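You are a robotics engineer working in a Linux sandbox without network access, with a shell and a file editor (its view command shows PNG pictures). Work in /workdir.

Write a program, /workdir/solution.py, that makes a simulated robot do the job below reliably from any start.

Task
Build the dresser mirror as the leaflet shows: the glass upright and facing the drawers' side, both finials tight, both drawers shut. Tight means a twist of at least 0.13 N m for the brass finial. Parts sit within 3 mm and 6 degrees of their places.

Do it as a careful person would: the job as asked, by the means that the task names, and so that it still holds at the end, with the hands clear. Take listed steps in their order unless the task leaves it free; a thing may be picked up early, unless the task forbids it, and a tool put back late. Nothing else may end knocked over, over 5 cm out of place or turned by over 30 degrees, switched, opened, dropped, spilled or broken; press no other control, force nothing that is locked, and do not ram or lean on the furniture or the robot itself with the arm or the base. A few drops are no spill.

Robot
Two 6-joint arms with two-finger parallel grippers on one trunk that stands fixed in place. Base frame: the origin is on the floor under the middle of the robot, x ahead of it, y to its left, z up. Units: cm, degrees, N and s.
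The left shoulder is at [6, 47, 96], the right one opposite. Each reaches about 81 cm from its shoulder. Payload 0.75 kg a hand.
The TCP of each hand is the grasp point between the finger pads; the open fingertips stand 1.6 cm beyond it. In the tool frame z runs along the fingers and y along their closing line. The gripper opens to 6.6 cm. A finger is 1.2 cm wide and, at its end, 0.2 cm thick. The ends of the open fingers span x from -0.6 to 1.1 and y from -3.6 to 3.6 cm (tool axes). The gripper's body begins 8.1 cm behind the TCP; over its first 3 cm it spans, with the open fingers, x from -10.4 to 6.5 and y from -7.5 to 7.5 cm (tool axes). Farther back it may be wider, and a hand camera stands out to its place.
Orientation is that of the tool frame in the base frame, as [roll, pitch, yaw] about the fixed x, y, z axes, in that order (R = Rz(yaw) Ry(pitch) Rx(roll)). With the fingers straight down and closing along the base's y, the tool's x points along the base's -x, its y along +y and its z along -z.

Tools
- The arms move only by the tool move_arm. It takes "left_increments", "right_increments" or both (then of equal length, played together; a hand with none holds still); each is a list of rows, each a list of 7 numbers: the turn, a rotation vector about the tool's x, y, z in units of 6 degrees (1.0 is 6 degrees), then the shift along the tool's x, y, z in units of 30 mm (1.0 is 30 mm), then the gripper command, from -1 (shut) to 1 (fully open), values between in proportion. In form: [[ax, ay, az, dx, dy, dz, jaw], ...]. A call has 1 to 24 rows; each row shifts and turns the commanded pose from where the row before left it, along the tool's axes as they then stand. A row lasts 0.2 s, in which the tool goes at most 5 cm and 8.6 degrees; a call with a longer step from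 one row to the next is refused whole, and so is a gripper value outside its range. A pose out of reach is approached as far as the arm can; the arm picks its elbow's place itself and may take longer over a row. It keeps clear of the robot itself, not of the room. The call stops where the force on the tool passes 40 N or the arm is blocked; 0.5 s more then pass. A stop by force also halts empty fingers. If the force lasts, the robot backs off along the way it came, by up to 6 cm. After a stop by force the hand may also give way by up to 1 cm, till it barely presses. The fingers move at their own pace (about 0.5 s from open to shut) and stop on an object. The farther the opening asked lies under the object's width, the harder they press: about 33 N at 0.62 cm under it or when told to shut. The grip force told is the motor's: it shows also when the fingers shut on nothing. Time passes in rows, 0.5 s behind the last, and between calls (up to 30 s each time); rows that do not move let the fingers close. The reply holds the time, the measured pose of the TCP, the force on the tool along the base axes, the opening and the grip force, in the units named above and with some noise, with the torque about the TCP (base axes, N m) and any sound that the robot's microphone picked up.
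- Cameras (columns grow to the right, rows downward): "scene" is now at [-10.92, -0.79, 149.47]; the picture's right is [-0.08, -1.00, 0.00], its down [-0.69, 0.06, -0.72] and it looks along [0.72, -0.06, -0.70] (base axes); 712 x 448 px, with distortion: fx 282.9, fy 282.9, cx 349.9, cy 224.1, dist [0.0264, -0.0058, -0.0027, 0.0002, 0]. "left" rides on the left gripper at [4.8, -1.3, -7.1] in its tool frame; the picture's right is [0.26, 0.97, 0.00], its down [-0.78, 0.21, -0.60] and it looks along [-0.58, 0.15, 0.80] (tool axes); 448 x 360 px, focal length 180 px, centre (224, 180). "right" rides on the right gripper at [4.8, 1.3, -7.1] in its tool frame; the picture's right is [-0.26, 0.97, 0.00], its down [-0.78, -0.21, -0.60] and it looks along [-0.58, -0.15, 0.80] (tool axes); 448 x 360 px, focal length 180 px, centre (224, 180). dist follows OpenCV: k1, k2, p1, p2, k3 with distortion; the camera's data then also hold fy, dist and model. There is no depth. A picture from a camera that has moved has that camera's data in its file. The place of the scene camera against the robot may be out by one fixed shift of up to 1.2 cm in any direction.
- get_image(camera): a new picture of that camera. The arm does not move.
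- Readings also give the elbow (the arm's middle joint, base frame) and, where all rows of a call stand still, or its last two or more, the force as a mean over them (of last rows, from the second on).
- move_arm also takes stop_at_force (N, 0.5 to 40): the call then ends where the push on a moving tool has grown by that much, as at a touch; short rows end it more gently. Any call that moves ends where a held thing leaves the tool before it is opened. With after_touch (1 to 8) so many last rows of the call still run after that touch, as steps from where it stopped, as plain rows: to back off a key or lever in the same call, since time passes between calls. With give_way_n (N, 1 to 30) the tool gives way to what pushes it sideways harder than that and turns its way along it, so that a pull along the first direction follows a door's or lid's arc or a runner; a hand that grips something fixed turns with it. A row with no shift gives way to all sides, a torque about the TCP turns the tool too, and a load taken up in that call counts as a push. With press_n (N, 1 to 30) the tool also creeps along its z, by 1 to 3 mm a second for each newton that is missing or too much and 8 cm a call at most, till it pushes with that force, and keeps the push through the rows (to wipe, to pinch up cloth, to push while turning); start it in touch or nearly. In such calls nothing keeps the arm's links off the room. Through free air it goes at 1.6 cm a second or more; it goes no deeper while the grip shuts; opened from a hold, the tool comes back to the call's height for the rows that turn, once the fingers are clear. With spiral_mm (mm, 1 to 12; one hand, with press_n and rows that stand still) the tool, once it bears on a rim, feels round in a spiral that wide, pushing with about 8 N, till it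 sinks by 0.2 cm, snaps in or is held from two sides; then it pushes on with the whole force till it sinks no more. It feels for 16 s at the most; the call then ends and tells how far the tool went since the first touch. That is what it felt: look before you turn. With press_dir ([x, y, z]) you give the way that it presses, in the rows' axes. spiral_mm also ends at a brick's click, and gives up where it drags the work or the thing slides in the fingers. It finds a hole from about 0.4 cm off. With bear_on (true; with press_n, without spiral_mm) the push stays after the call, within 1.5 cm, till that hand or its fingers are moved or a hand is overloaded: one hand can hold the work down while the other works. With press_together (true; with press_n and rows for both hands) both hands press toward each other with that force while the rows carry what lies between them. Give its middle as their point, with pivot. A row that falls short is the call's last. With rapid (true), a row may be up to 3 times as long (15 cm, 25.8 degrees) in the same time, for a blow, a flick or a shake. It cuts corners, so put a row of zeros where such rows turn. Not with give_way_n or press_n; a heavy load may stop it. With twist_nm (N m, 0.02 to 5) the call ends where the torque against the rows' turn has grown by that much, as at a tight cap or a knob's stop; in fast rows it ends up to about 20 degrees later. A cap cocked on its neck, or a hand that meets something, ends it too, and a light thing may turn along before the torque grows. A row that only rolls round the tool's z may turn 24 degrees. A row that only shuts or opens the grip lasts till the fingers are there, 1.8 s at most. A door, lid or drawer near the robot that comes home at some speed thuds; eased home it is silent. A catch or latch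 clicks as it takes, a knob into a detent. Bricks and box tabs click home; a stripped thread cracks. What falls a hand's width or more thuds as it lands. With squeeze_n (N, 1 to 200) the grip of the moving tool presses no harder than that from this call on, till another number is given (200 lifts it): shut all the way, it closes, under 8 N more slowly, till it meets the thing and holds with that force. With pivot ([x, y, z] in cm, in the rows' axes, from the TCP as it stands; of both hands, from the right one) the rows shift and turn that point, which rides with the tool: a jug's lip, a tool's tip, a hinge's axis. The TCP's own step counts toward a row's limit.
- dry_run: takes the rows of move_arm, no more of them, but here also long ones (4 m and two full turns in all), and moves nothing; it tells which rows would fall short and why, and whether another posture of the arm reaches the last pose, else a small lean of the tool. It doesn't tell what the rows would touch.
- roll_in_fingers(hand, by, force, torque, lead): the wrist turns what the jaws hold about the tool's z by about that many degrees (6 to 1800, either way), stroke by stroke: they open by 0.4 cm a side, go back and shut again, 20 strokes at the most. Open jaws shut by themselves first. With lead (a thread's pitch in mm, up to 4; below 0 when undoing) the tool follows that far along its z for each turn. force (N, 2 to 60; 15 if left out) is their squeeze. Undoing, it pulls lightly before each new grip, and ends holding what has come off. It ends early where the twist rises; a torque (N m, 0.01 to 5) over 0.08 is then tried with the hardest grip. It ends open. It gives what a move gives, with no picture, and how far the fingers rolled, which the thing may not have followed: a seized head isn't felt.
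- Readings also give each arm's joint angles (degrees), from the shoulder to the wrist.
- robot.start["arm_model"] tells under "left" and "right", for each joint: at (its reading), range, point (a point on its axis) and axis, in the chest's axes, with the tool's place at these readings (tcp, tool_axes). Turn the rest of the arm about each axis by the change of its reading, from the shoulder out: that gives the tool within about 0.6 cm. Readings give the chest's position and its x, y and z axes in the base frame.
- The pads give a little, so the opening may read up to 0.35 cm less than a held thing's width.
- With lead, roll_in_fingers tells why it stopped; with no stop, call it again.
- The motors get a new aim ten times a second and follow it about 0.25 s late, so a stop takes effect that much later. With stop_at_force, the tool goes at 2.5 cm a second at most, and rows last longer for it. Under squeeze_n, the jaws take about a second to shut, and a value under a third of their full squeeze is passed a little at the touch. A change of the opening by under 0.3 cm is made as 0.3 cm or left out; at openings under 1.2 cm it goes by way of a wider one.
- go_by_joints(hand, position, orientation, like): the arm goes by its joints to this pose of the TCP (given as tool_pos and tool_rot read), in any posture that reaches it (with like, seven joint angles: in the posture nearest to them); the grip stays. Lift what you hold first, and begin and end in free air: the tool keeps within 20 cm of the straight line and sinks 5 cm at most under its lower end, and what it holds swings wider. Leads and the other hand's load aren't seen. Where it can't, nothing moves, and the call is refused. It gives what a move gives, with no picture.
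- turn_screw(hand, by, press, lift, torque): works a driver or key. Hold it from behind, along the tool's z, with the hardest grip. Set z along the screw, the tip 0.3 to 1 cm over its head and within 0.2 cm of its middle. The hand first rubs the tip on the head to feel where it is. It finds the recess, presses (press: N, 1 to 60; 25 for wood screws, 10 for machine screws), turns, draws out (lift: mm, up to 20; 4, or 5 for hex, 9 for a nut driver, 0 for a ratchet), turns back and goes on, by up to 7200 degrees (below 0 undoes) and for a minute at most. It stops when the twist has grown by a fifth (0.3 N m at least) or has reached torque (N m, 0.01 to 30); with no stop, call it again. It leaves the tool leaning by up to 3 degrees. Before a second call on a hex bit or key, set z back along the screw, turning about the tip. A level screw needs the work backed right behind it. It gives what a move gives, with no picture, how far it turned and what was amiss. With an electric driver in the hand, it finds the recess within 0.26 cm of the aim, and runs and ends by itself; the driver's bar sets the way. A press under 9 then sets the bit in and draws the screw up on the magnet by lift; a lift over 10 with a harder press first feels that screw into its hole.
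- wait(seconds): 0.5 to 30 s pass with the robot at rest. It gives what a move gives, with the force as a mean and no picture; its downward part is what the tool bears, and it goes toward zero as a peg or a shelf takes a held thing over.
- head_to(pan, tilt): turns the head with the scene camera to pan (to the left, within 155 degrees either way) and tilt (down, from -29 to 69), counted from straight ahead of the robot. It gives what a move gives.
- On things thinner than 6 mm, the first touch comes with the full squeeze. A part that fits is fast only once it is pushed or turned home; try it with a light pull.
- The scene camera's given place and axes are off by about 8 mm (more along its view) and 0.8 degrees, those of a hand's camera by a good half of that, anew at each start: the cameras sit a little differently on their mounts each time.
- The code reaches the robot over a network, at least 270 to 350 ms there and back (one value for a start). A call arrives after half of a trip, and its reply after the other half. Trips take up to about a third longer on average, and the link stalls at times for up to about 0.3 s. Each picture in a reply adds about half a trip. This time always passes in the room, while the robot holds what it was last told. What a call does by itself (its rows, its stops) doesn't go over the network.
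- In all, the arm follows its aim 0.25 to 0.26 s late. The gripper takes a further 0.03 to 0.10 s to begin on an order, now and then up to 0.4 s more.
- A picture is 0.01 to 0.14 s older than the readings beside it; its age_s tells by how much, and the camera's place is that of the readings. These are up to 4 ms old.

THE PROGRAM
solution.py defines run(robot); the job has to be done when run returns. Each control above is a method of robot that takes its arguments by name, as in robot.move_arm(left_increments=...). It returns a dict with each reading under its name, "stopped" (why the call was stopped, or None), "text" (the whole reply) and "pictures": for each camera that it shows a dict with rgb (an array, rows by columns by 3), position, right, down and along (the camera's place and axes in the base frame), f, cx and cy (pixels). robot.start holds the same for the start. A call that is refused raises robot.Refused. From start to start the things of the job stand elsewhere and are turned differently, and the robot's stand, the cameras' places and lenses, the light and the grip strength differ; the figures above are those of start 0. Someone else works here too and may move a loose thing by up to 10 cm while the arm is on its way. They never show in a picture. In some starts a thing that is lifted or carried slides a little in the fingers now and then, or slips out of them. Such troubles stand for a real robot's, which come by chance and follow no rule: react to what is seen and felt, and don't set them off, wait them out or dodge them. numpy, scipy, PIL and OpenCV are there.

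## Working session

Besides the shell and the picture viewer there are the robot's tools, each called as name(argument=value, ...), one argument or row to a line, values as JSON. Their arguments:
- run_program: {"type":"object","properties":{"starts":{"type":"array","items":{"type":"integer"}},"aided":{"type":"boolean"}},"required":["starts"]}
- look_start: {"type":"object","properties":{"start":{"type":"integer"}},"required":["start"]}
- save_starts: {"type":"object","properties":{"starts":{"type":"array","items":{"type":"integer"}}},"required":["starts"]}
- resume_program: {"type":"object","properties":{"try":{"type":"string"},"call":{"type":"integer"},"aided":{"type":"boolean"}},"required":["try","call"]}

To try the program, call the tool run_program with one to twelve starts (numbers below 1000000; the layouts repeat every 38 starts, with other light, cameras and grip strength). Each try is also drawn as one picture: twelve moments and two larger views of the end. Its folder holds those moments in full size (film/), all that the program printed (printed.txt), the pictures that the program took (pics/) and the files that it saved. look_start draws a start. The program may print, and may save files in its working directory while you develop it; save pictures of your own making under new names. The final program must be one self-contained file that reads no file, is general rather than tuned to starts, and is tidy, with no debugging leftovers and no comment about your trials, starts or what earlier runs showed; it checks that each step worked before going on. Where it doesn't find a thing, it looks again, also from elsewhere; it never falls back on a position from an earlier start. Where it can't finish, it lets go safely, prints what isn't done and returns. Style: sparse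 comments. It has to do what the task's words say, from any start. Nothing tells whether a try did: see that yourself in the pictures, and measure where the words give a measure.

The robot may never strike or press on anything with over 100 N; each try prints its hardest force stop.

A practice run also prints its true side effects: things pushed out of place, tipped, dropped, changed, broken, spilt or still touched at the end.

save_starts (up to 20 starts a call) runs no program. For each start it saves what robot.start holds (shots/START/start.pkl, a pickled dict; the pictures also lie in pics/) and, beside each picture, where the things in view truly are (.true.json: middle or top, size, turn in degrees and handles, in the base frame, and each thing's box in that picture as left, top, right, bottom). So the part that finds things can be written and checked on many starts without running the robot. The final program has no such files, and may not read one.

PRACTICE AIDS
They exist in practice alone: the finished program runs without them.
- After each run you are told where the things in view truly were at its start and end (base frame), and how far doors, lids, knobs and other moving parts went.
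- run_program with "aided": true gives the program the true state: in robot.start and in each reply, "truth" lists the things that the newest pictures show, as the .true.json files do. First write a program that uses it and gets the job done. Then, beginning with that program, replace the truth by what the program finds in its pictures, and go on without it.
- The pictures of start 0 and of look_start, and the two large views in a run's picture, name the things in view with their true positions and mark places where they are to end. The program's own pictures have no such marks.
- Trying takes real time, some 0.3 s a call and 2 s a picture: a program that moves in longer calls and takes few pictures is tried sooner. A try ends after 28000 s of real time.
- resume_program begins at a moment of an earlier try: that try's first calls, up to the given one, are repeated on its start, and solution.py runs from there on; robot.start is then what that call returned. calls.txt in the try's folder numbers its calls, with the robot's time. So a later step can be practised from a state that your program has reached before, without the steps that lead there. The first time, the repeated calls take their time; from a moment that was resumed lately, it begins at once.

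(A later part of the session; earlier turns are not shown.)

```bash
cd /workdir/dev/src; cat e_vision.py f_belief.py g_arm.py
```

```text
# ---------------------------------------------------------------- pictures

DIRECTIONS = 12
GREY, RED, BUFF, YELLOW, ANY = range(5)
HUE = np.array([ANY, RED, BUFF, YELLOW, GREY, BUFF, RED, ANY, GREY, GREY])


def soft_step(x):
    return 0.5 + 0.5 * np.tanh(x)


class Picture:
    def __init__(self, data):
        self.rgb, self.f = data["rgb"], data["f"]
        self.centre = np.array([data["cx"], data["cy"]]) - 0.5
        self.told = pose(frame(data["along"], data["right"]), data["position"])
        self.height, self.width = self.rgb.shape[:2]
        if "dist" in data:
            lens, ideal = [np.array([[self.f, 0, self.centre[0]], [0, fy, self.centre[1]], [0, 0, 1]])
                           for fy in (data["fy"], self.f)]
            maps = cv2.initUndistortRectifyMap(lens, data["dist"], None, ideal, (self.width, self.height), cv2.CV_32F)
            self.rgb = cv2.remap(self.rgb, *maps, cv2.INTER_CUBIC, borderMode=cv2.BORDER_REPLICATE)
        self.smooth = cv2.GaussianBlur(self.rgb.astype(np.float32), (0, 0), 0.6)
        self.edge_maps, self.hues = self.oriented_edges(), None

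    def sort_colours(self, white):
        """How likely each pixel is grey, red, buff or yellow, given the colour of the grey board."""
        L = np.log(cv2.GaussianBlur(self.smooth, (0, 0), 0.5) / np.float32(white) + 0.04)
        a, b = L[..., 0] - L[..., 1], L[..., 1] - L[..., 2]
        angle = np.arctan2(a, b) / DEG
        red, yellow = soft_step((angle - 43) / 4), soft_step((24.5 - angle) / 3)
        vivid = soft_step((a + b - 0.32 + 0.1 * red) / 0.08)
        self.hues = np.array([1 - vivid, vivid * red, vivid * (1 - red - yellow), vivid * yellow, 0 * a])

    def contrast(self, uv, inward, hue):
        """How much more of the hue lies just inside each edge point than just outside."""
        return self.hues[(hue, *self.pixels(uv + 1.6 * inward))] - self.hues[(hue, *self.pixels(uv - 1.6 * inward))]

    def evidence(self, uv, direction, inward, hue):
        return self.edge_maps[(direction, *self.pixels(uv))] + 0.4 * self.contrast(uv, inward, hue)

    def oriented_edges(self):
        """For each direction, how clearly an edge with that normal passes each pixel, from 0 to 1."""
        gx, gy = [cv2.Sobel(self.smooth, cv2.CV_32F, *d, scale=1 / 8) for d in ((1, 0), (0, 1))]
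        level = (cv2.blur(self.smooth.mean(2), (5, 5)) + 30) ** 2
        xx, xy, yy = [cv2.GaussianBlur((a * b).sum(2), (0, 0), 0.8) / level for a, b in ((gx, gx), (gx, gy), (gy, gy))]
        maps = []
        for k in range(DIRECTIONS):
            c, s = math.cos(k * math.pi / DIRECTIONS), math.sin(k * math.pi / DIRECTIONS)
            across = c * c * xx + 2 * c * s * xy + s * s * yy
            v = np.maximum(across - 4 * (xx + yy - across), 0)
            maps.append(cv2.GaussianBlur(v / (v + 0.08 ** 2), (0, 0), 1.0))
        return np.array(maps)

    def project(self, camera, points):
        local = apply(inv(camera), points)
        return local[..., :2] / np.maximum(local[..., 2:], 0.5) * self.f + self.centre

    def rays(self, camera, uv):
        d = np.column_stack([(uv - self.centre) / self.f, np.ones(len(uv))])
        return d / np.linalg.norm(d, axis=1, keepdims=True) @ camera[:3, :3].T

    def contains(self, uv, margin=4):
        return ((uv > margin) & (uv < (self.width - 1 - margin, self.height - 1 - margin))).all(-1)

    def pixels(self, uv):
        """Row and column indices."""
        return (np.clip(uv[..., 1] + 0.5, 0, self.height - 1).astype(int),
                np.clip(uv[..., 0] + 0.5, 0, self.width - 1).astype(int))

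    def pixel_jacobian(self, camera, points):
        """How each point's pixel moves with a twist of the point: points x 2 x 6."""
        local = apply(inv(camera), points)
        depth = local[:, 2, None, None]
        g = self.f / depth * np.concatenate([np.tile(np.eye(2), (len(local), 1, 1)), -local[:, :2, None] / depth], 2)
        g = g @ camera[:3, :3].T
        return np.concatenate([g, np.cross(points[:, None], g)], 2)

    def nearest_edge(self, uv, normal, hue, spread):
        """Offset along each inward normal to the likeliest edge in the picture, and its weight from 0 to 1."""
        reach = math.ceil(2.5 * spread) + 1
        steps = np.arange(-reach, reach + 0.1, 0.5)
        line = uv[:, None] + steps[:, None] * normal[:, None]
        tangent = normal[:, None, ::-1] * (1, -1)
        colours = np.mean([cv2.remap(self.smooth, (line + a * tangent).astype(np.float32), None, cv2.INTER_LINEAR,
                                     borderMode=cv2.BORDER_REPLICATE) for a in (-1.2, 0, 1.2)], axis=0)
        level = ndimage.uniform_filter1d(colours.mean(2), 9, axis=1)[:, 1:-1] + 30
        slope = np.linalg.norm(colours[:, 2:] - colours[:, :-2], axis=2) / level
        before, here, after, steps = slope[:, :-2], slope[:, 1:-1], slope[:, 2:], steps[2:-2]
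        weight = ((here >= before) & (here > after)) * here ** 2 / (here ** 2 + 0.1 ** 2)
        contrast = self.contrast(line[:, 2:-2], normal[:, None], hue[:, None])
        weight = weight * np.exp(-0.5 * (steps / spread) ** 2) * np.clip(0.5 + contrast, 0, 1)
        best = np.arange(len(uv)), weight.argmax(1)
        fraction = (before - after)[best] / np.minimum((before - 2 * here + after)[best], -1e-6)
        return steps[best[1]] + 0.25 * np.clip(fraction, -1, 1), weight[best]


class Outline:
    """The visible edge points of item number k among the placed shapes."""

    def __init__(self, picture, camera, items, k):
        shape, T = items[k]
        eye = camera[:3, 3]
        i = shape.outline(apply(inv(T), eye))
        points = apply(T, shape.points[i])
        uv = picture.project(camera, points)
        tangent = picture.project(camera, points + 0.02 * shape.tangents[i] @ T[:3, :3].T) - uv
        tangent /= np.linalg.norm(tangent, axis=1, keepdims=True) + 1e-9
        ok = picture.contains(uv) & ((points - eye) @ camera[:3, 2] > 1)
        i, uv, distance = i[ok], uv[ok], np.linalg.norm(points[ok] - eye, axis=1)
        normal = tangent[ok, ::-1] * (-1, 1)
        rays = picture.rays(camera, np.vstack([uv + a * normal for a in (-0.4, 0.4, -3, 3)]))
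        depth, material, facing, owner = [a.reshape(4, len(i), *a.shape[1:]) for a in cast(items, eye, rays)]
        slack = 0.08 + 2.5 * distance / picture.f + 0.3 * ~shape.sharp[i]
        inner = (owner[:2] == k) & (np.abs(depth[:2] - distance) < slack)
        own = inner.any(0) & (depth[:2].min(0) > distance - slack)
        silhouette = material[0] != material[1]
        if shape.solids[0].material == ROBOT:
            ok = own & silhouette
        else:
            crease = ((facing[0] * facing[1]).sum(1) < 0.75) | (np.abs(depth[0] - depth[1]) > 2 * slack)
            ok = own & (silhouette | crease) & (material != ROBOT).all(0)
        direction = np.round(np.arctan2(normal[:, 1], normal[:, 0]) / math.pi * DIRECTIONS).astype(int) % DIRECTIONS
        cell = np.column_stack([np.floor(uv / 2), direction // 3])
        ok = np.flatnonzero(ok)[np.unique(cell[ok], axis=0, return_index=True)[1]]
        self.points, self.tangents, self.direction = shape.points[i[ok]], shape.tangents[i[ok]], direction[ok]
        self.normal = np.where(inner[1, ok, None], normal[ok], -normal[ok])
        self.clearness = np.where(silhouette[ok], 1, 0.3)
        hues = HUE[material[:2, ok]]
        self.hue = np.where(hues[0] == hues[1], ANY, np.where(inner[1, ok], hues[1], hues[0]))


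# ---------------------------------------------------------------- what is known, and how well

def spread6(cm, degrees):
    return np.concatenate([np.broadcast_to(cm, 3), np.broadcast_to(degrees, 3) * DEG])


class Belief:
    """Joint covariance of the nodes, which keep their own means."""

    def __init__(self):
        self.P, self.nodes, self.rng = np.zeros((0, 0)), [], np.random.default_rng(0)

    def enrol(self, node, sd):
        n = len(self.P)
        self.P = np.pad(self.P, (0, len(sd)))
        self.P[n:, n:] = np.diag(np.square(sd))
        self.nodes.append(node)
        return slice(n, n + len(sd))

    def save(self):
        return self.P.copy(), [(node.parent, node.mean) for node in self.nodes]

    def restore(self, saved, step=None):
        self.P = saved[0].copy()
        for node, (parent, mean) in zip(self.nodes, saved[1]):
            node.parent, node.mean = parent, mean
            if step is not None:
                node.nudge(step[node.slot])

    def remap(self, slot, rows, noise=0):
        """The errors in slot become rows times all errors, plus new noise."""
        F = np.eye(len(self.P))
        F[slot] = rows
        self.P = F @ self.P @ F.T
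        self.P[slot, slot] += noise

    def select(self, slot):
        return np.eye(len(self.P))[slot]


class Frame:
    """An uncertain pose on a parent, or in the base frame."""

    def __init__(self, belief, parent, mean, sd):
        self.belief, self.parent, self.mean = belief, parent, mean
        self.slot = belief.enrol(self, sd)

    def pose(self):
        return self.parent.pose() @ self.mean if self.parent else self.mean

    def jacobian(self):
        own = adjoint(self.pose()) @ self.belief.select(self.slot)
        return own + self.parent.jacobian() if self.parent else own

    def nudge(self, d):
        self.mean = self.mean @ pose(rot(d[3:]), d[:3])

    def attach(self, parent):
        T = self.pose()
        self.belief.remap(self.slot, adjoint(inv(T)) @ (self.jacobian() - parent.jacobian()))
        self.parent, self.mean = parent, inv(parent.pose()) @ T

    def turn_over(self, T):
        """Takes T, a pose in which the thing looks the same, for its pose."""
        step = inv(self.pose()) @ T
        self.belief.remap(self.slot, adjoint(inv(step)) @ self.belief.select(self.slot))
        self.mean = self.mean @ step

    def loosen(self, sd, axes=np.eye(4), keep=np.ones(6)):
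        """Adds doubt along axes given in the frame itself; where keep is 0 the old doubt is dropped."""
        A = adjoint(axes)
        rows = A @ np.diag(keep) @ adjoint(inv(axes)) @ self.belief.select(self.slot)
        self.belief.remap(self.slot, rows, A @ np.diag(np.square(sd)) @ A.T)

    def reset(self, parent, mean, sd, axes=np.eye(4)):
        self.parent, self.mean = parent, mean
        self.loosen(sd, axes, np.zeros(6))


class Joints:
    """An arm's true tool pose: its readings plus lasting and passing errors of the joints."""

    LASTING = np.radians([1.3, 0.4, 0.6, 2.8, 1.0, 2.5])
    PASSING = np.radians([0.12, 0.12, 0.2, 0.25, 0.25, 0.25])

    def __init__(self, belief, side):
        self.belief, self.side, self.mean, self.parent, self.read = belief, side, np.zeros(12), None, None
        self.slot = belief.enrol(self, np.concatenate([self.LASTING, self.PASSING]))

    def error(self):
        return self.mean[:6] + self.mean[6:]

    def angles(self):
        return self.read + self.error()

    def pose(self):
        return forward(self.side, self.angles())

    def jacobian(self):
        return np.tile(screws(self.side, self.angles()), 2) @ self.belief.select(self.slot)

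    def nudge(self, d):
        self.mean = self.mean + d

    def loosen(self, scale):
        self.belief.P[self.slot, self.slot] += np.diag(np.append(scale * self.LASTING, np.zeros(6)) ** 2)

    def take_reading(self, q):
        if self.read is not None:
            fade = math.exp(-posture_change(q, self.read) / (60 * DEG))
            keep = np.repeat([1, fade], 6)
            noise = np.concatenate([np.zeros(6), self.PASSING ** 2 * (1 - fade ** 2)])
            self.belief.remap(self.slot, keep[:, None] * self.belief.select(self.slot), np.diag(noise))
            self.mean = self.mean * keep
        self.read = q


Support = collections.namedtuple("Support", "share amount merit")


class Fit:
    """Moves the belief to where the outlines of some frames lie on the edges of one picture."""

    def __init__(self, picture, camera, placed, frames):
        self.picture, self.camera, self.placed, self.belief = picture, camera, placed, camera.belief
        self.saved, self.frames, self.support = self.belief.save(), frames, {}
        self.step = np.zeros(len(self.belief.P))
        self.trace()
        if self.outlines and self.search():
            self.trace()
        for spread in (2.0, 1.3, 0.9):
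            self.refine(spread)
        self.trace()
        for spread in (0.9, 0.7, 0.7):
            information = self.refine(spread)
        P = self.belief.P @ np.linalg.inv(np.eye(len(self.step)) + information @ self.belief.P)
        self.belief.P = (P + P.T) / 2

    def undo(self):
        self.belief.restore(self.saved)

    def trace(self):
        frames, items = self.placed()
        C = self.camera.pose()
        found = {f: Outline(self.picture, C, items, frames.index(f)) for f in self.frames}
        self.outlines = {f: o for f, o in found.items() if len(o.points) >= 8}

    def linearise(self, f):
        C, points = self.camera.pose(), apply(f.pose(), self.outlines[f].points)
        return (points, self.picture.project(C, points), self.picture.pixel_jacobian(C, points),
                f.jacobian() - self.camera.jacobian())

    def search(self):
        """Random search along the directions in which the doubt moves the outlines by a pixel or more."""
        rng = self.belief.rng
        values, vectors = np.linalg.eigh(self.belief.P)
        root = vectors * np.sqrt(np.maximum(values, 0))
        shares = np.sqrt([len(o.points) for o in self.outlines.values()])
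        columns = []
        for (f, o), share in zip(self.outlines.items(), shares / shares.sum()):
            _, uv, G, D = self.linearise(f)
            i = rng.permutation(len(uv))[:int(300 * share) + 1]
            columns.append((uv[i], G[i] @ D @ root, o.direction[i], o.normal[i], o.hue[i]))
        uv, A, *kind = [np.concatenate(c) for c in zip(*columns)]
        squares, axes = np.linalg.eigh(np.tensordot(A, A, ((0, 1), (0, 1))) / len(uv))
        if squares[-1] < 1.2 ** 2:
            return False
        axes = axes.T[-8:][squares[-8:] > 0.4 ** 2]
        A = A @ axes.T

        def score(z):
            return self.picture.evidence(uv + np.tensordot(z, A, (1, 2)), *kind).mean(1) - 0.004 * (z ** 2).sum(1)

        z = 1.2 * rng.normal(size=(4000, len(axes)))
        for width in (0.4, 0.25, 0.15, 0.08, 0.04):
            z = z[np.argsort(-score(z))[:40]]
            z = np.vstack([z, np.repeat(z, 30, 0) + width * rng.normal(size=(1200, len(axes)))])
        self.step = root @ axes.T @ z[score(z).argmax()]
        self.belief.restore(self.saved, self.step)
        return True

    def refine(self, spread):
        n, C = len(self.step), self.camera.pose()
        information, pull, self.support = np.zeros((n, n)), np.zeros(n), {}
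        for f, o in self.outlines.items():
            points, uv, G, D = self.linearise(f)
            J = np.column_stack([np.einsum("ni,nij->nj", o.normal, G), o.clearness == 1])
            offset, weight = self.picture.nearest_edge(uv, o.normal, o.hue, spread)
            self.support[f] = Support(np.average(weight > 0.1, weights=o.clearness), o.clearness.sum(),
                                      (self.picture.evidence(uv, o.direction, o.normal, o.hue) - 0.3).sum())
            JW = J.T * weight / (1 + (1.5 * offset / spread) ** 2) / spread ** 2
            # The edges of one part share their errors, in pose and in thickness, so many points add little.
            middle = points.mean(0)
            pixel = norm(middle - C[:3, 3]) / self.picture.f
            shared, D = 0.3 * np.eye(7), np.vstack([D, np.zeros(n)])
            shared[:6, :6] = adjoint(pose(C[:3, :3], middle)) * spread6(pixel * np.array([0.2, 0.2, 0.7]), 0.15)
            damping = np.linalg.inv(np.eye(7) + JW @ J @ shared @ shared.T)
            information += D.T @ damping @ JW @ J @ D
            pull += D.T @ damping @ JW @ (offset + J @ D @ self.step)
        P = self.belief.P
        self.step = P @ np.linalg.solve(np.eye(n) + information @ P, pull)
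        self.belief.restore(self.saved, self.step)
        return information


# ---------------------------------------------------------------- moving the arms

SAG = np.radians([0, 0.48, 0.3, 1.5, 0.8, 0])
FRICTION = np.radians([0.12, 0.32, 0.3, 0.13, 0.18, 0.1])
LOAD_FRICTION = np.radians([0, 0.28, 0, 0, 0, 0])


class Trouble(Exception):
    """A step could not be planned or did not work."""


class Arm:
    """Steers one arm by true joint angles, making up for its sag and friction."""

    def __init__(self, world, name):
        self.world, self.name, self.side = world, name, SIDES[name]
        belief = world.belief
        self.joints = Joints(belief, self.side)
        self.camera = Frame(belief, self.joints, camera_mount(self.side), spread6(0.3, 0.45))
        self.fingers = {s: Frame(belief, self.joints, np.eye(4), spread6((0.001, 0.02, 0.001), 0.001)) for s in BOTH}
        self.aim, self.adrift, self.lead, self.trim = None, True, np.zeros(6), np.zeros((2, 6))
        self.jaw = self.opening = FULL_OPENING
        self.held = self.grasp = self.twist = None

    def take_reading(self, reply):
        R = Rotation.from_euler("xyz", reply[self.name + "_tool_rot"], degrees=True).as_matrix()
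        coarse = np.radians(np.delete(reply[self.name + "_joint angles"], 2))
        fine = inverse(self.side, pose(R, reply[self.name + "_tool_pos"]))
        self.joints.take_reading(fine if np.abs(fine - coarse).max() < 1.5 * DEG else coarse)
        self.opening, self.twist = reply[self.name + "_grip_width"], np.dot(reply[self.name + "_moment"], R[:, 2])
        for s, finger in self.fingers.items():
            finger.mean = shift(y=s * self.opening / 2)
        if self.aim is None:
            self.aim = self.joints.read

    def angles(self):
        return self.joints.angles()

    def pose(self):
        return self.joints.pose()

    def hull(self, q):
        """Boxes round the arm and what it holds, at one or many sets of joint angles."""
        groups = [arm_boxes(self.side, q, max(self.opening, self.jaw))]
        if self.held:
            groups.append(moved(forward(self.side, q) @ self.held.mean, self.held.boxes))
        return joined(groups)

    def yielding(self, q):
        """How far each joint sags under gravity, and how far it trails for friction."""
        frames, S = links(self.side, q), screws(self.side, q)
        load = np.zeros(6)
        for joints, mass, point in ((2, 0.5, frames[2][:3, 3]), (3, 0.5, frames[3][:3, 3]),
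                                    (6, 1.0, apply(frames[6], (0, 0, -10)))):
            load[:joints] -= mass / 30 * (S[2] + np.cross(S[3:].T, point)[:, 2])[:joints]
        return SAG * load, FRICTION + LOAD_FRICTION * np.abs(load)

    def rows_to(self, aim):
        """Rows that take the command to these joint angles."""
        step = inv(forward(self.side, self.aim)) @ forward(self.side, aim)
        turned = rotvec(step[:3, :3])
        if norm(turned) > 8.4 * DEG or norm(step[:3, 3]) > 4.9:
            return self.rows_to((self.aim + aim) / 2) + self.rows_to(aim)
        self.aim = aim
        return [self.row(turned, step[:3, 3])]

    def row(self, turned=np.zeros(3), shifted=np.zeros(3)):
        return [*(turned / (6 * DEG)).tolist(), *(shifted / 3).tolist(), 2 * self.jaw / FULL_OPENING - 1]

    def play(self, rows, **options):
        """Returns why the rows were stopped, if they were."""
        return self.world.call("move_arm", **{self.name + "_increments": rows}, **options)["stopped"]

    def anchor(self):
        """Makes the command known again, as the one that keeps the arm where it is."""
        self.aim = self.joints.read - self.yielding(self.joints.read)[0] + self.trim.mean(0)
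        self.lead, self.adrift = np.zeros(6), False
        T = forward(self.side, self.aim)
        with contextlib.suppress(self.world.robot.Refused):
            self.world.call("go_by_joints", hand=self.name, position=T[:3, 3].tolist(),
                            orientation=Rotation.from_matrix(T[:3, :3]).as_euler("xyz", degrees=True).tolist(),
                            like=np.insert(np.degrees(self.aim), 2, 0).tolist())

    def follow(self, path, keep_lead=False):
        """Plays true joint angles, one set a row."""
        if self.adrift:
            self.anchor()
        rows, turning_point = [], self.joints.read
        self.trim *= math.exp(-posture_change(path[-1], self.angles()) / (90 * DEG))
        for q in np.asarray(path) - self.joints.error():
            if not keep_lead:
                moves = (np.abs(q - turning_point) > 0.05 * DEG) | ((q - turning_point) * self.lead > 0)
                self.lead = np.where(moves, np.sign(q - turning_point), self.lead)
                turning_point = np.where(moves, q, turning_point)
            sag, friction = self.yielding(q)
            rows += self.rows_to(q - sag + self.lead * friction + np.where(self.lead > 0, *self.trim))
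        rows += self.rows_to(self.aim)
        for i in range(0, len(rows), 24):
            stopped = self.play(rows[i:i + 24])
            if stopped:
                self.adrift = True
                raise Trouble(f"the {self.name} arm was {stopped.split(';')[0]}")

    def learn(self, target, gain):
        """Remembers some of how far the joints have missed target in free air."""
        miss = np.clip(target - self.angles(), -DEG, DEG)
        self.trim += gain * miss * np.where(np.array([self.lead > 0, self.lead <= 0]), 1, 0.5)

    def approach(self, target, direction, stroke):
        """Comes at joint angles along a direction. Every joint is led in, so that its friction pulls a known way."""
        back = np.linalg.solve(screws(self.side, target), np.append(-stroke * direction, np.zeros(3)))
        lead_in = np.where(back < 0, -1, 1) * np.maximum(0.45 * DEG - np.abs(back) / 2, 0)
        t = np.array([1, 0.8, 0.6, 0.45, 0.3, 0.18, 0.08, 0])
        path = target + np.outer(t, back) + np.outer(np.maximum(2 * t - 1, 0), lead_in)
        self.follow(np.vstack([self.paced([self.angles(), path[0]], 1.5, 5), path]))

    def paced(self, corners, cm=4.2, degrees=7.5):
        """Rows along straight pieces in joint space, starting and ending gently."""
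        q = np.vstack([np.linspace(a, b, 12, endpoint=False) for a, b in zip(corners, corners[1:])] + [corners[-1]])
        T = forward(self.side, q)
        turned = Rotation.from_matrix((inv(T[:-1]) @ T[1:])[:, :3, :3]).magnitude()
        cost = np.max([np.linalg.norm(np.diff(T[:, :3, 3], axis=0), axis=1) / cm, turned / (degrees * DEG),
                       np.abs(np.diff(q, axis=0)).max(1) / (1.5 * degrees * DEG)], axis=0)
        way = np.concatenate([[0], np.cumsum(cost + 1e-9)])
        count = math.ceil(way[-1] + 2.5)
        speed = np.minimum(1, np.minimum(np.arange(1, count + 1) / 3, np.arange(count, 0, -1) / 4))
        marks = np.cumsum(speed) / speed.sum() * way[-1]
        return np.column_stack([np.interp(marks, way, column) for column in q.T])

    def line(self, goal, cm=1.0, degrees=5.0, start=None):
        """Rows of true joint angles along the straight way to a tool pose."""
        start = self.pose() if start is None else start
        d = gap(start, goal)
        count = math.ceil(max(norm(d[:3]) / cm, norm(d[3:]) / (degrees * DEG), 1))
        marks = [*(np.arange(1, count + 1) - 0.35) / count, 1]
        path = inverse(self.side, np.array([nudged(start, d * t) for t in marks]))
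        if np.isnan(path).any() or np.abs(np.diff(np.vstack([inverse(self.side, start), path]), axis=0)).max() > 1:
            raise Trouble(f"the {self.name} arm cannot reach along its way")
        return path

    def holds(self):
        return self.held is not None and self.opening > max(0.12, self.grasp.width - 0.7)

    def set_jaw(self, opening):
        self.jaw, self.adrift = float(np.clip(opening, 0, FULL_OPENING)), True
        self.play([self.row()] * 2)

    def screw(self, angle, step, torque):
        """Grips and rolls until the twist has grown by torque; returns the angle rolled and whether it has."""
        count, before = math.ceil(angle / step), self.angles()[5]
        self.jaw, self.adrift = 0.0, True
        stopped = self.play([self.row()] + [self.row(Z * angle / count)] * count, twist_nm=torque)
        say('  screw %.0f' % ((before - self.angles()[5]) * self.side / DEG), (stopped or '')[8:18], 'twist %.2f' % self.twist, self.opening, self.pose()[:3, 3])
        return (before - self.angles()[5]) * self.side, "torque" in stopped if stopped else -self.twist > torque + 0.04

    def bear_down(self, cm):
        """Presses along the fingers for a moment."""
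        self.adrift = True
        self.play([self.row(shifted=Z * cm * share) for share in (0.4, 0.3, 0.3, 0, 0, -0.5)])

    def wind_back(self, angle, opening):
        """Opens, draws the fingers clear and rolls the empty hand."""
        count = math.ceil(abs(angle) / (23 * DEG) + 0.01)
        self.jaw, self.adrift = opening, True
        self.play([self.row()] * 2 + [self.row(shifted=-0.9 * Z)] * 2 + [self.row(Z * angle / count)] * count)
```

```bash
cd /workdir/dev/src; cat h_space.py i_world.py k_grasp.py
```

```text
# ---------------------------------------------------------------- room to move

FINGER_SPANS = [(-0.15, 0.92, 0, 0.3, 1.1, 1.9), (-0.45, 1.08, 0, 0.62, 0.3, 1.1), (-0.8, 1.28, 0, 1.07, -0.7, 0.3),
                (-1.3, 1.55, 0.1, 1.7, -2, -0.7), (-1.9, 1.9, 0.25, 2.45, -3.5, -2), (-2.6, 2.7, 0.35, 3, -8.1, -3.5)]
SAFE_LOWER, SAFE_UPPER = np.radians([[-150, -90, 24, -165, 12, -167], [150, 66, 165, 165, 121, 167]])
LEVERS = np.array([55, 55, 45, 15, 22, 10])
REST = np.radians([-5, -25, 110, 0, 85, 0])
TRANSIT_GAP = 2.0


def boxes(spans, margin=0.0):
    """Poses of the middles, and half sizes, of boxes given as x0, x1, y0, y1, z0, z1."""
    spans = np.reshape(spans, (-1, 3, 2))
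    return shifts(spans.mean(2)), np.abs(spans[..., 1] - spans[..., 0]) / 2 + margin


def boxes_of(shape, margin=0.0):
    return boxes([np.column_stack([s.corners.min(0), s.corners.max(0)]) for s in shape.solids if s.material != HOLE],
                 margin)


def moved(T, group, margin=0.0):
    return T[..., None, :, :] @ group[0], group[1] + margin


def joined(groups):
    return np.concatenate([g[0] for g in groups], axis=-3), np.concatenate([g[1] for g in groups])


FINGER_BOXES = {s: boxes(np.array(FINGER_SPANS) * (1, 1, s, s, 1, 1)) for s in BOTH}
PALM, FOREARM_HULL, UPPER_ARM_HULL = boxes(HAND_BOXES, 0.5), boxes(FOREARM_BOX, 1), boxes(UPPER_ARM_BOX, 1)
PLATFORM = boxes([-40, 19, -70, 70, 0, 85])


def hand_boxes(T, opening):
    return joined([moved(T @ shifts(np.multiply.outer(opening, Y) * s / 2), FINGER_BOXES[s]) for s in BOTH]
                  + [moved(T, PALM)])


def arm_boxes(side, q, opening):
    frames = links(side, q)
    return joined([hand_boxes(frames[6], opening), moved(frames[3], FOREARM_HULL), moved(frames[1], UPPER_ARM_HULL)])


def separation(M, a, b):
    """Widest gap along a separating axis between boxes of half sizes a, placed at M, and boxes b at the origin."""
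    R, t, span = M[:, :3, :3], M[:, :3, 3], np.abs(M[:, :3, :3])
    gaps = [np.abs(t) - b - np.einsum("nij,nj->ni", span, a),
            np.abs(np.einsum("ni,nij->nj", t, R)) - a - np.einsum("ni,nij->nj", b, span)]
    for i, j, k in ((0, 1, 2), (1, 2, 0), (2, 0, 1)):
        across = (np.abs(t[:, k, None] * R[:, j] - t[:, j, None] * R[:, k])
                  - b[:, j, None] * span[:, k] - b[:, k, None] * span[:, j]
                  - a[:, (1, 2, 0)] * span[:, i][:, (2, 0, 1)] - a[:, (2, 0, 1)] * span[:, i][:, (1, 2, 0)])
        gaps.append((across - 1e-3) / np.sqrt(np.maximum(1 - R[:, i] ** 2, 1e-9)))
    return np.hstack(gaps).max(1)


def clearance(moving, fixed, cap=TRANSIT_GAP + 0.5):
    """Least gap to the fixed boxes for each placing of the moving ones, up to cap; negative where they overlap."""
    (A, a), (B, b) = moving, fixed
    shape, A, to_b = A.shape[:-3], A.reshape(-1, len(a), 4, 4), inv(B)
    least = np.full(len(A), float(cap))
    for first in range(0, len(A), 200):
        local = A[first:first + 200, :, :3, 3] @ to_b[:, :3, :3].reshape(-1, 3).T + to_b[:, :3, 3].ravel()
        outside = np.maximum(np.abs(local.reshape(-1, len(a), len(b), 3)) - b, 0)
        n, m, k = np.nonzero(np.einsum("...i,...i", outside, outside) < (np.linalg.norm(a, axis=1)[:, None] + cap) ** 2)
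        np.minimum.at(least, first + n, separation(to_b[k] @ A[first + n, m], a[m], b[k]))
    return least.reshape(shape)


def strain(q):
    """How awkward the postures are; infinite where they are out of bounds."""
    room = np.nan_to_num(np.minimum(q - SAFE_LOWER, SAFE_UPPER - q), nan=-1) / DEG
    cost = (np.maximum(1 - room / (20, 12, 25, 40, 20, 15), 0) ** 2).sum(-1)
    return np.where(room.min(-1) >= 0, cost, np.inf)


def travel(a, b):
    return np.linalg.norm((a - b) * LEVERS, axis=-1)


def route(arm, goal, fixed, room=TRANSIT_GAP):
    """Corners of a free way through joint space from where the arm is; a narrow one if there is no other."""
    side, start, rng = arm.side, arm.angles(), arm.world.rng
    ends = np.array([start, goal])
    raised = [inverse(side, shift(z=h) @ forward(side, ends)) for h in (4, 10, 18)]
    drawn_back = [ends + np.radians([0, -a, b, 0, 0, 0]) for a, b in ((12, 0), (25, 10), (40, 35))]
    scattered = start + rng.random((40, 6)) * (goal - start) + np.radians(rng.normal((0, -20, 10, 0, 0, 0), 20, (40, 6)))
    nodes = np.vstack([*raised, *drawn_back, REST, scattered])
    nodes = nodes[np.isfinite(strain(nodes))]
    nodes = np.vstack([ends, nodes[clearance(arm.hull(nodes), fixed) >= room]])
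    tight = clearance(arm.hull(ends), fixed)
    lengths, free = travel(nodes[:, None], nodes) + 8, set()

    def is_free(a, b):
        q = np.linspace(nodes[a], nodes[b], math.ceil(lengths[a, b] / 1.5))
        needed = np.minimum((tight - 0.25 + 0.12 * travel(q[:, None], ends)).min(1), room)
        return (clearance(arm.hull(q), fixed) >= needed).all()

    while True:
        toward_goal = csgraph.dijkstra(lengths, indices=1, return_predecessors=True)[1]
        if toward_goal[0] < 0 and room > 0.7:
            return route(arm, goal, fixed, 0.65 * room)
        if toward_goal[0] < 0:
            raise Trouble(f"the {arm.name} arm has no free way")
        way = [0]
        while way[-1] != 1:
            way.append(toward_goal[way[-1]])
        for a, b in zip(way, way[1:]):
            if (a, b) not in free and not is_free(a, b):
                lengths[a, b] = lengths[b, a] = np.inf
                break
            free.add((a, b))
        else:
            return nodes[way]


def viewpoint(arm, points, distance, fixed, slope=65, unlike=()):
    """Joint angles from which the arm's camera sees the points. unlike: headings to shun, each with its weight."""
    centre, mount = points.mean(0), arm.camera.mean
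    gaze = inv(pose(frame(mount[:3, :3] @ (0, -0.42, 1), X), mount[:3, 3]))
    azimuth, dip, roll, far = [a.ravel() for a in np.meshgrid(
        np.arange(0, 360, 22.5) * DEG, np.radians([20, 35, 50, 65, 80]), np.arange(0, 360, 45) * DEG,
        (1, 1.3, 1.7, 2.2))]
    eyes = shift(*centre) @ spins(2, azimuth) @ spins(1, 90 * DEG + dip) @ shifts(np.outer(-far * distance, Z))
    q = inverse(arm.side, eyes @ spins(2, roll) @ gaze)
    cost = strain(q) + np.nan_to_num(travel(q, arm.angles())) / 150 + ((dip / DEG - slope) / 35) ** 2 + 2 * np.log(far)
    for shunned, weight in unlike:
        cost += weight * np.cos(azimuth - shunned) ** 2
    order = np.argsort(cost)[:np.isfinite(cost).sum()]
    if len(order):
        order = order[clearance(arm.hull(q[order]), fixed) >= TRANSIT_GAP][:40]
    if not len(order):
        raise Trouble(f"the {arm.name} arm has no place to look from")
    items = arm.world.placed(without=arm)[1]
    for i in order:
        rays = points - eyes[i, :3, 3]
        length = np.linalg.norm(rays, axis=1)
        cost[i] += 5 * np.mean(cast(items, eyes[i, :3, 3], rays / length[:, None])[0] < length - 1.8)
    return q[order[cost[order].argmin()]]


# ---------------------------------------------------------------- the scene

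TABLE_SPAN = (-82, 77, -20.4, 60, -4, -BOARD_THICKNESS)
TABLE_SHAPE = Shape(box(*TABLE_SPAN, TABLE), 50)
LEAFLET_SHAPE = Shape([Solid(*[[(x, z / 2 + y, z) for x, y in ((-21, 0), (21, 0), (21, 1), (-21, 1))]
                               for z in (0, 26.5)], PAPER)], 1)
LEAFLET_BOXES = boxes([(-22.5, 22.5, -1.5, 20, 0, 9), (-22.5, 22.5, 3, 20, 9, 28)])
BOARD_HEIGHT = 74.9
# How a fitted part can move: its play, the height about which it turns, and the way in which it is free.
PLAY = {"upright": (spread6((0.04, 0.04, 0.04), (0.12, 0.12, 1.2)), 0, []),
        "mirror": (spread6((0.15, 0.08, 0.06), (3, 0.2, 0.4)), PIN_Z, [3]),
        "rail": (spread6((0.09, 0.09, 0.05), (0.5, 0.2, 0.4)), 0, []),
        "finial": (spread6((0.08, 0.08, 0.15), 0.7), 0, [2]),
        "drawer": (spread6((0.1, 0.4, 0.06), (1, 0.5, 1)), 0, [1])}


class Part(Frame):
    def __init__(self, belief, kind):
        super().__init__(belief, None, np.eye(4), np.zeros(6))
        self.kind, self.shape, self.boxes = kind, SHAPES[kind], boxes_of(SHAPES[kind])
        self.centre = (self.shape.low + self.shape.high) / 2
        self.corners = np.array(list(itertools.product(*zip(self.shape.low, self.shape.high))))
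        self.known = self.seen = self.examined = self.doubted = self.fitted = self.done = False
        self.seat, self.attempts = None, 0
        self.failures = np.zeros((2, len(GRASPS[kind].tool) if kind in GRASPS else 0))

    def middle(self):
        return apply(self.pose(), self.centre)

    def hull(self, margin=0.0):
        return moved(self.pose(), self.boxes, margin)

    def landmarks(self):
        return apply(self.pose(), [s.centre for s in self.shape.solids])


class World:
    """The robot's readings and pictures, and all that follows from them."""

    def __init__(self, robot):
        self.robot, self.belief, self.rng = robot, Belief(), np.random.default_rng(0)
        self.arms = [Arm(self, name) for name in SIDES]
        self.head = Frame(self.belief, None, np.eye(4), spread6((0.7, 0.7, 1.0), 0.7))
        self.head_told = np.eye(4)
        self.board, self.leaflet = Part(self.belief, "board"), None
        kinds = ["plinth", "mirror", "upright", "upright", "rail", "drawer", "drawer", "finial", "finial"]
        self.parts = [Part(self.belief, kind) for kind in kinds]
        self.plinth, self.mirror, self.rail = self.parts[0], self.parts[1], self.parts[4]
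        self.white = {}
        for arm in self.arms:
            arm.take_reading(robot.start)

    def call(self, name, **arguments):
        reply = getattr(self.robot, name)(**arguments)
        for arm in self.arms:
            if arm.name + "_tool_pos" in reply:
                arm.take_reading(reply)
        return reply

    def of_kind(self, kind):
        return [p for p in self.parts if p.kind == kind]

    def known(self):
        return [p for p in [self.board] + self.parts if p.known]

    def other(self, arm):
        return self.arms[arm is self.arms[0]]

    def obstacles(self, arm=None, but=()):
        """Boxes of the furniture and the parts; given an arm, without what it holds and with the other arm."""
        groups = [PLATFORM] + [p.hull() for p in self.parts if p.seen and p not in but and not (arm and p is arm.held)]
        if self.board.known:
            groups += [self.board.hull(), moved(self.board.pose(), boxes(TABLE_SPAN))]
        if self.leaflet is not None:
            groups.append(moved(self.board.pose() @ self.leaflet, LEAFLET_BOXES))
        if arm:
            other = self.other(arm)
            groups.append(moved(np.eye(4), other.hull(other.angles()), 1.5))
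        return joined(groups)

    def placed(self, without=None):
        """All that pictures can show: the frames, and beside them their shapes with poses."""
        pairs = [(p, (p.shape, p.pose())) for p in self.known()]
        if self.board.known:
            pairs.append((None, (TABLE_SHAPE, self.board.pose())))
        if self.leaflet is not None:
            pairs.append((None, (LEAFLET_SHAPE, self.board.pose() @ self.leaflet)))
        for arm in self.arms:
            if arm is not without:
                frames = links(arm.side, arm.angles())
                pairs += [(None, (HAND_SHAPE, frames[6])), (None, (FOREARM_SHAPE, frames[3]))]
                for s, finger in arm.fingers.items():
                    T = frames[6] @ finger.mean
                    pairs += [(finger, (FINGERS[s], T)), (None, (KNUCKLES[s], T))]
        return tuple(map(list, zip(*pairs)))

    def shoot(self, arm=None):
        """A new picture from that arm's camera, or from the head's."""
        name = arm.name if arm else "scene"
        picture = Picture(self.call("get_image", camera=name)["pictures"][name])
        picture.camera = arm.camera if arm else self.head
        if not arm:
            self.head.mean = picture.told @ inv(self.head_told) @ self.head.mean
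            self.head_told = picture.told
        self.balance(picture)
        return picture

    def balance(self, picture):
        """Sorts the picture's colours, with the board as the measure of grey."""
        C = picture.camera.pose()
        uv = np.mgrid[6:picture.width:12, 6:picture.height:12].reshape(2, -1).T
        material = cast(self.placed()[1], C[:3, 3], picture.rays(C, uv))[1]
        colours = picture.smooth[picture.pixels(uv[material == BOARD])]
        white = self.white.get(picture.camera, np.array([101.0, 105.0, 95.0]))
        tint = np.log((colours + 4) / white)
        colours = colours[np.ptp(tint, axis=1) < 0.25]
        if len(colours) >= 30:
            white = self.white[picture.camera] = np.median(colours, axis=0)
        picture.sort_colours(white)

    def fit(self, picture, frames):
        return Fit(picture, picture.camera, self.placed, frames)

    def holder(self, part):
        return next((arm for arm in self.arms if arm.held is part), None)

    def unsettle(self, part, scale):
        """Allows for the ways in which the part may have moved."""
        if self.holder(part):
            pinch = inv(part.mean) @ shift(*self.holder(part).grasp.pinch)
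            part.loosen(scale * spread6((0.25, 0.05, 0.25), (1, 3, 1)), pinch)
        elif part.fitted:
            play, pivot, free = PLAY[part.kind]
            axes, keep = shift(z=pivot), np.isin(range(6), free)
            offset = gap(np.eye(4), inv(part.seat @ axes) @ part.mean @ axes) * keep
            part.mean = part.seat @ axes @ nudged(np.eye(4), offset) @ inv(axes)
            part.loosen(play * np.where(keep, scale, max(scale, 1)), axes, keep)
        else:
            level_axes = inv(part.pose()) @ shift(*part.middle())
            part.loosen(scale * spread6((0.3, 0.3, 0.01), (0.05, 0.05, 10 / norm(part.shape.high - part.centre))), level_axes)

    def fit_all(self, picture):
        frames, support = self.known(), collections.defaultdict(lambda: Support(1, 0, 0))
        while True:
            fit = self.fit(picture, frames)
            poor = [f for f, s in fit.support.items() if s.share < 0.5]
            if not poor:
                support.update(fit.support)
                return support
            fit.undo()
            worst = min(poor, key=lambda f: fit.support[f].share)
            frames.remove(worst)
            support[worst] = fit.support[worst]

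    def absorb(self, picture):
        """Updates the belief from all known parts in the picture; returns how well it bears out each.

        A part that fits badly may have moved. If the board fits badly, the arm with the camera was misjudged.
        """
        before, support = self.belief.save(), self.fit_all(picture)
        suspects = [self.board] if picture.camera is not self.head and support[self.board].amount > 150 else []
        for part in suspects + sorted(self.parts, key=lambda p: -support[p].amount):
            prior = before
            for scale in (1, 3):
                if support[part].share > 0.8 or support[part].amount < 25:
                    break
                after = self.belief.save()
                self.belief.restore(prior)
                if part is self.board:
                    picture.camera.parent.loosen(0.3 * scale)
                else:
                    self.unsettle(part, scale)
                loosened, trial = self.belief.save(), self.fit_all(picture)
                needed = max(support[part].share + 0.08, 0.75 if part is self.plinth else 0.62)
                if trial[part].share > needed and trial[part].merit > support[part].merit:
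                    before, support = loosened, trial
                else:
                    self.belief.restore(after)
        return support


# ---------------------------------------------------------------- choosing grasps

PAD_X, STAND_OFF, LIFT, FINIAL_HEADINGS = 0.3, 5.0, 4.0, 18
# tool: the hand's pose on the held part; pick: its pose while the fingers shut; pinch: a point of the tool
Grasp = collections.namedtuple("Grasp", "tool pick pinch width opening cost")


def grasps_about(point, closing, width, cost=0.0, depth=1.1, slack=2.4, angles=range(0, 360, 15), lean=0):
    """Grasps that pinch at a point from all round the closing line."""
    base = pose(frame(-Z, np.cross(closing, -Z)) if abs(closing[2]) < 0.5 else frame(Y, np.cross(closing, Y)), point)
    pinch = np.array([PAD_X, 0, depth])
    return [Grasp(*[base @ turn(Y, angle * DEG) @ turn(X, a * DEG) @ turn(Z, flip) @ shift(*-pinch) for a in (0, lean)],
                  pinch, width, min(width + slack + abs(lean) / 20, FULL_OPENING), cost)
            for angle in angles for flip in (0, math.pi)]


def grasp_set(kind, *families):
    """The grasps whose way in is not blocked by the part itself, as a Grasp of arrays."""
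    grasps = Grasp(*map(np.array, zip(*itertools.chain(*families))))
    if kind is None:
        return grasps
    hands = hand_boxes(grasps.pick[:, None] @ shifts(np.outer((0, -1.5, -3, -STAND_OFF), Z)), grasps.opening[:, None])
    return nth(grasps, clearance(hands, boxes_of(SHAPES[kind])).min(1) > 0.3)


def nth(grasps, i):
    return Grasp(*[a[i] for a in grasps])


GRASPS = {
    "plinth": grasp_set(None, *[
        grasps_about((s * x, y, PLINTH_TOP - 0.3), closing, width, abs(angle) / 20, 1.4, 1.1, (angle,))
        for s in BOTH for x, y, closing, width in ((10.36, MORTISE_Y, X, 1.68), (MORTISE_X, 3.56, Y, 3.28))
        for angle in (0, -7, 7, -14, 14, -20, 20)]),
    "upright": grasp_set("upright", *[grasps_about((0, 0, z), Y, 2.0, abs(z - 6) / 10 + depth / 2, depth)
                                      for z in (4.5, 7, 10, 13.5) for depth in (0.5, 1.15)],
                         grasps_about((0, 0, 6), X, 2.2, 0.8, 1.15)),
    "mirror": grasp_set("mirror", *[
        grasps_about((x, 0, 13.0), Y, 1.28, abs(x) / 5 + abs(lean) / 7, 0.9, angles=range(-60, 61, 10), lean=lean)
        for x in (-3, 0, 3) for lean in (0, -8, 8, -16, 16, -24, 24)]),
    "rail": grasp_set("rail", grasps_about((0, 0, 2.45), Y, 1.16, 0, 0.9, angles=range(0, 360, 10)),
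                      *[grasps_about((s * 6.5, 0, 0.75), Y, 2.4, 2, 1.45) for s in BOTH]),
    "drawer": grasp_set("drawer", *[grasps_about((s * 2.685, y, 2.1), X, 0.4, y / 3, 1.0, 1.8)
                                    for s in BOTH for y in (2.0, 2.6, 3.4)],
                        grasps_about((0, 2.8, 2.0), X, 5.77, 5, 0.8),
                        *[grasps_about((x, y, z), Y, width, cost, depth, 1.8, range(-50, 51, 10)) for x in (-0.9, 0, 0.9)
                          for y, z, width, cost, depth in ((8.22, 2.4, 0.43, 3, 1.2), (-0.32, 3.0, 0.64, 5, 1.5))]),
    "finial": grasp_set("finial", grasps_about((0, 0, FINIAL_BELT), Y, 2.4, 0, 0.5, angles=(0,)),
                        *[grasps_about((0, 0, FINIAL_BELT), Y, 2.4, cost, depth, slack, range(30, 150, 15))
                          for cost, depth, slack in ((0, 1.1, 2.2), (1, 1.3, 1.1))],
                        grasps_about((0, 0, 1.85), Z, 3.7, 8, 1.0, 2.2)),
}
# The edges of the open fingers on a drawer's front, astride its knob.
PUSHES = np.array([pose(frame((0, math.sin(a), -math.cos(a)), Y), (0, -0.63, 1.9)) @ shift(-0.81, 0, -1.65)
                   for a in np.radians([11, 9, 13, 7, 16, 4])])
PUSH_OPENING = 3.2


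def grasp_costs(arm, tools, openings, ways, fixed):
    """Cost of each grasp along each way of a part (ways x stages x 4 x 4); the hand is open at the last stage."""
    costs = np.full((len(ways), len(tools)), np.inf)
    i, j = np.nonzero(np.einsum("wk,gk->wg", ways[:, -1, 2, :3], tools[:, :3, 2]) < 0.1)
    stages = [(k, 0) for k in range(ways.shape[1])][::-1] + [(-1, STAND_OFF / 2)]
    q = np.zeros((0, len(i), 6))
    for k, back in stages:
        step = inverse(arm.side, ways[i, k] @ tools[j] @ shift(z=-back))
        q = np.concatenate([q, step[None]])
        ok = np.isfinite(strain(step)) & (np.abs(step - q[0]).max(1) < 1.2)
        i, j, q = i[ok], j[ok], q[:, ok]
    if len(i):
        room = clearance(arm_boxes(arm.side, q[0], openings[j]), fixed, 1.0)
        i, j, q, room = i[room > 0.1], j[room > 0.1], q[:, room > 0.1], room[room > 0.1]
    if len(i):
        on_the_way = clearance(arm_boxes(arm.side, q[1:], openings[j]), fixed, 1.0).min(0)
        costs[i, j] = np.where(on_the_way > 0.2, strain(q).mean(0) + strain(q).max(0) + 2 - room - on_the_way, np.inf)
    return costs


def lowered(poses):
    """Ways that come down on the poses from above."""
    return np.stack([shift(z=LIFT) @ poses, poses], axis=1)


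def alike(part, T):
    """Poses that look the same as T, as far as the grasps tell them apart."""
    if part.kind == "finial" and abs(T[2, 2]) < 0.7:
        return pose(frame(T[:3, 2], Z), T[:3, 3]) @ spins(2, np.radians([0, -9, 9, -18, 18]))
    count = {"finial": FINIAL_HEADINGS, "rail": 2}.get(part.kind, 1)
    return T @ spins(2, np.arange(count) * 2 * math.pi / count)


def free_spots(world, part, keep_off=(), count=300):
    """Resting poses for a part on the board or the table, well clear of everything else."""
    B, rng, rests = world.board.pose(), world.rng, RESTS[part.kind]
    usual = {"upright": [0, 1], "finial": [0, 1]}.get(part.kind, [0])
    rests = rests[usual + [(rests[:, 2, :3] @ part.pose()[2, :3]).argmax()] * (part.kind != "mirror")]
    states = rng.uniform((-58, -19, 0, -math.pi), (58, 20, 0, math.pi), (40 * count, 4))
    states[::2, :2] = apply(inv(B), rng.uniform((30, -22, 0), (54, 22, 0), (20 * count, 3)))[:, :2]
    states[:, 2] = level(world, part, states)
    poses = ground_poses(states) @ rests[rng.integers(len(rests), size=len(states))]
    outline = apply(poses, part.corners)
    footprint = states[:, None, :3] + (outline - states[:, None, :3]) * (0.6 if part.kind == "upright" else 1)
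    even = np.all([level(world, part, footprint + d) == states[:, 2:3] for d in (X, -X, Y, -Y)], axis=(0, 2))
    poses = B @ poses[even & (outline[..., 1].min(1) > TABLE_SPAN[2] + 1.5)]
    poses = poses[np.linalg.norm(poses[:, None, :2, 3] - SHOULDER[:2] * [(1, 1), (1, -1)], axis=2).min(1) < 62]
    floor = apply(poses, part.shape.corners)[..., 2].min(1)
    things, halves = joined([world.obstacles(but=[part]), *keep_off])
    tops = things[:, 2, 3] + (np.abs(things[:, 2, :3]) * halves).sum(1)
    room = np.zeros(len(poses))
    for height in np.unique(floor.round()):
        here = floor.round() == height
        above = tops > floor[here].max() + 0.4
        room[here] = clearance(moved(poses[here], part.boxes), (things[above], halves[above]), 3.0)
    return poses[room > 2.2][:count]


def plan_carry(world, part, ways, keep_off=()):
    """First carry on the cheapest route that brings a part along one of the ways.

    Returns the arm, the grasp, the part's pose that the grasp refers to, and either the number of the way or a
    pose to lay the part down in for a new grasp. With keep_off, the part is only cleared away from those boxes.
    """
    grasps, fixed = GRASPS[part.kind], world.obstacles(but=[part])

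    def costs(tools, along, among):
        return np.array([grasp_costs(arm, tools, grasps.opening, along, among) for arm in world.arms])

    starts = alike(part, part.pose())
    take = costs(grasps.pick, lowered(starts), fixed) + grasps.cost + part.failures[:, None]
    give = costs(grasps.tool, ways, world.obstacles(but=world.parts) if keep_off else fixed)
    total, spots = take.min(1) + give.min(1), None
    for count, good_enough in ((300, 6), (1200, 14)):
        if total.min() < good_enough and (spots is not None or not keep_off):
            break
        places = free_spots(world, part, keep_off, count)
        lay = costs(grasps.tool, lowered(places), fixed)
        again = lay + grasps.cost
        onward = give.min(1)
        for _ in range(3):
            rest = np.minimum((again + onward[:, None]).min((0, 2)), 100) + 4
            onward = np.minimum(give.min(1), (lay + rest[:, None]).min(1))
        relayed = take.min(1) + (lay + rest[:, None]).min(1)
        if keep_off and spots is None or relayed.min() < total.min():
            total, spots = relayed, places[(lay + rest[:, None]).argmin(1)]
    if total.min() > (200 if keep_off else 90):
        say('noplan', part.kind, part.middle(), 'take %.1f give %.1f' % (take.min(), give.min()))
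        raise Trouble(f"no grasp brings the {part.kind} to its place")
    a, g = np.unravel_index(total.argmin(), total.shape)
    target = int(give[a, :, g].argmin()) if spots is None else spots[a, g]
    say('plan', part.kind, world.arms[a].name, g, 'cost %.1f' % total.min(), 'take %.1f' % take[a, :, g].min(), 'spot %s' % target[:3, 3] if spots is not None else 'direct')
    return world.arms[a], g, starts[take[a, :, g].argmin()], target
```

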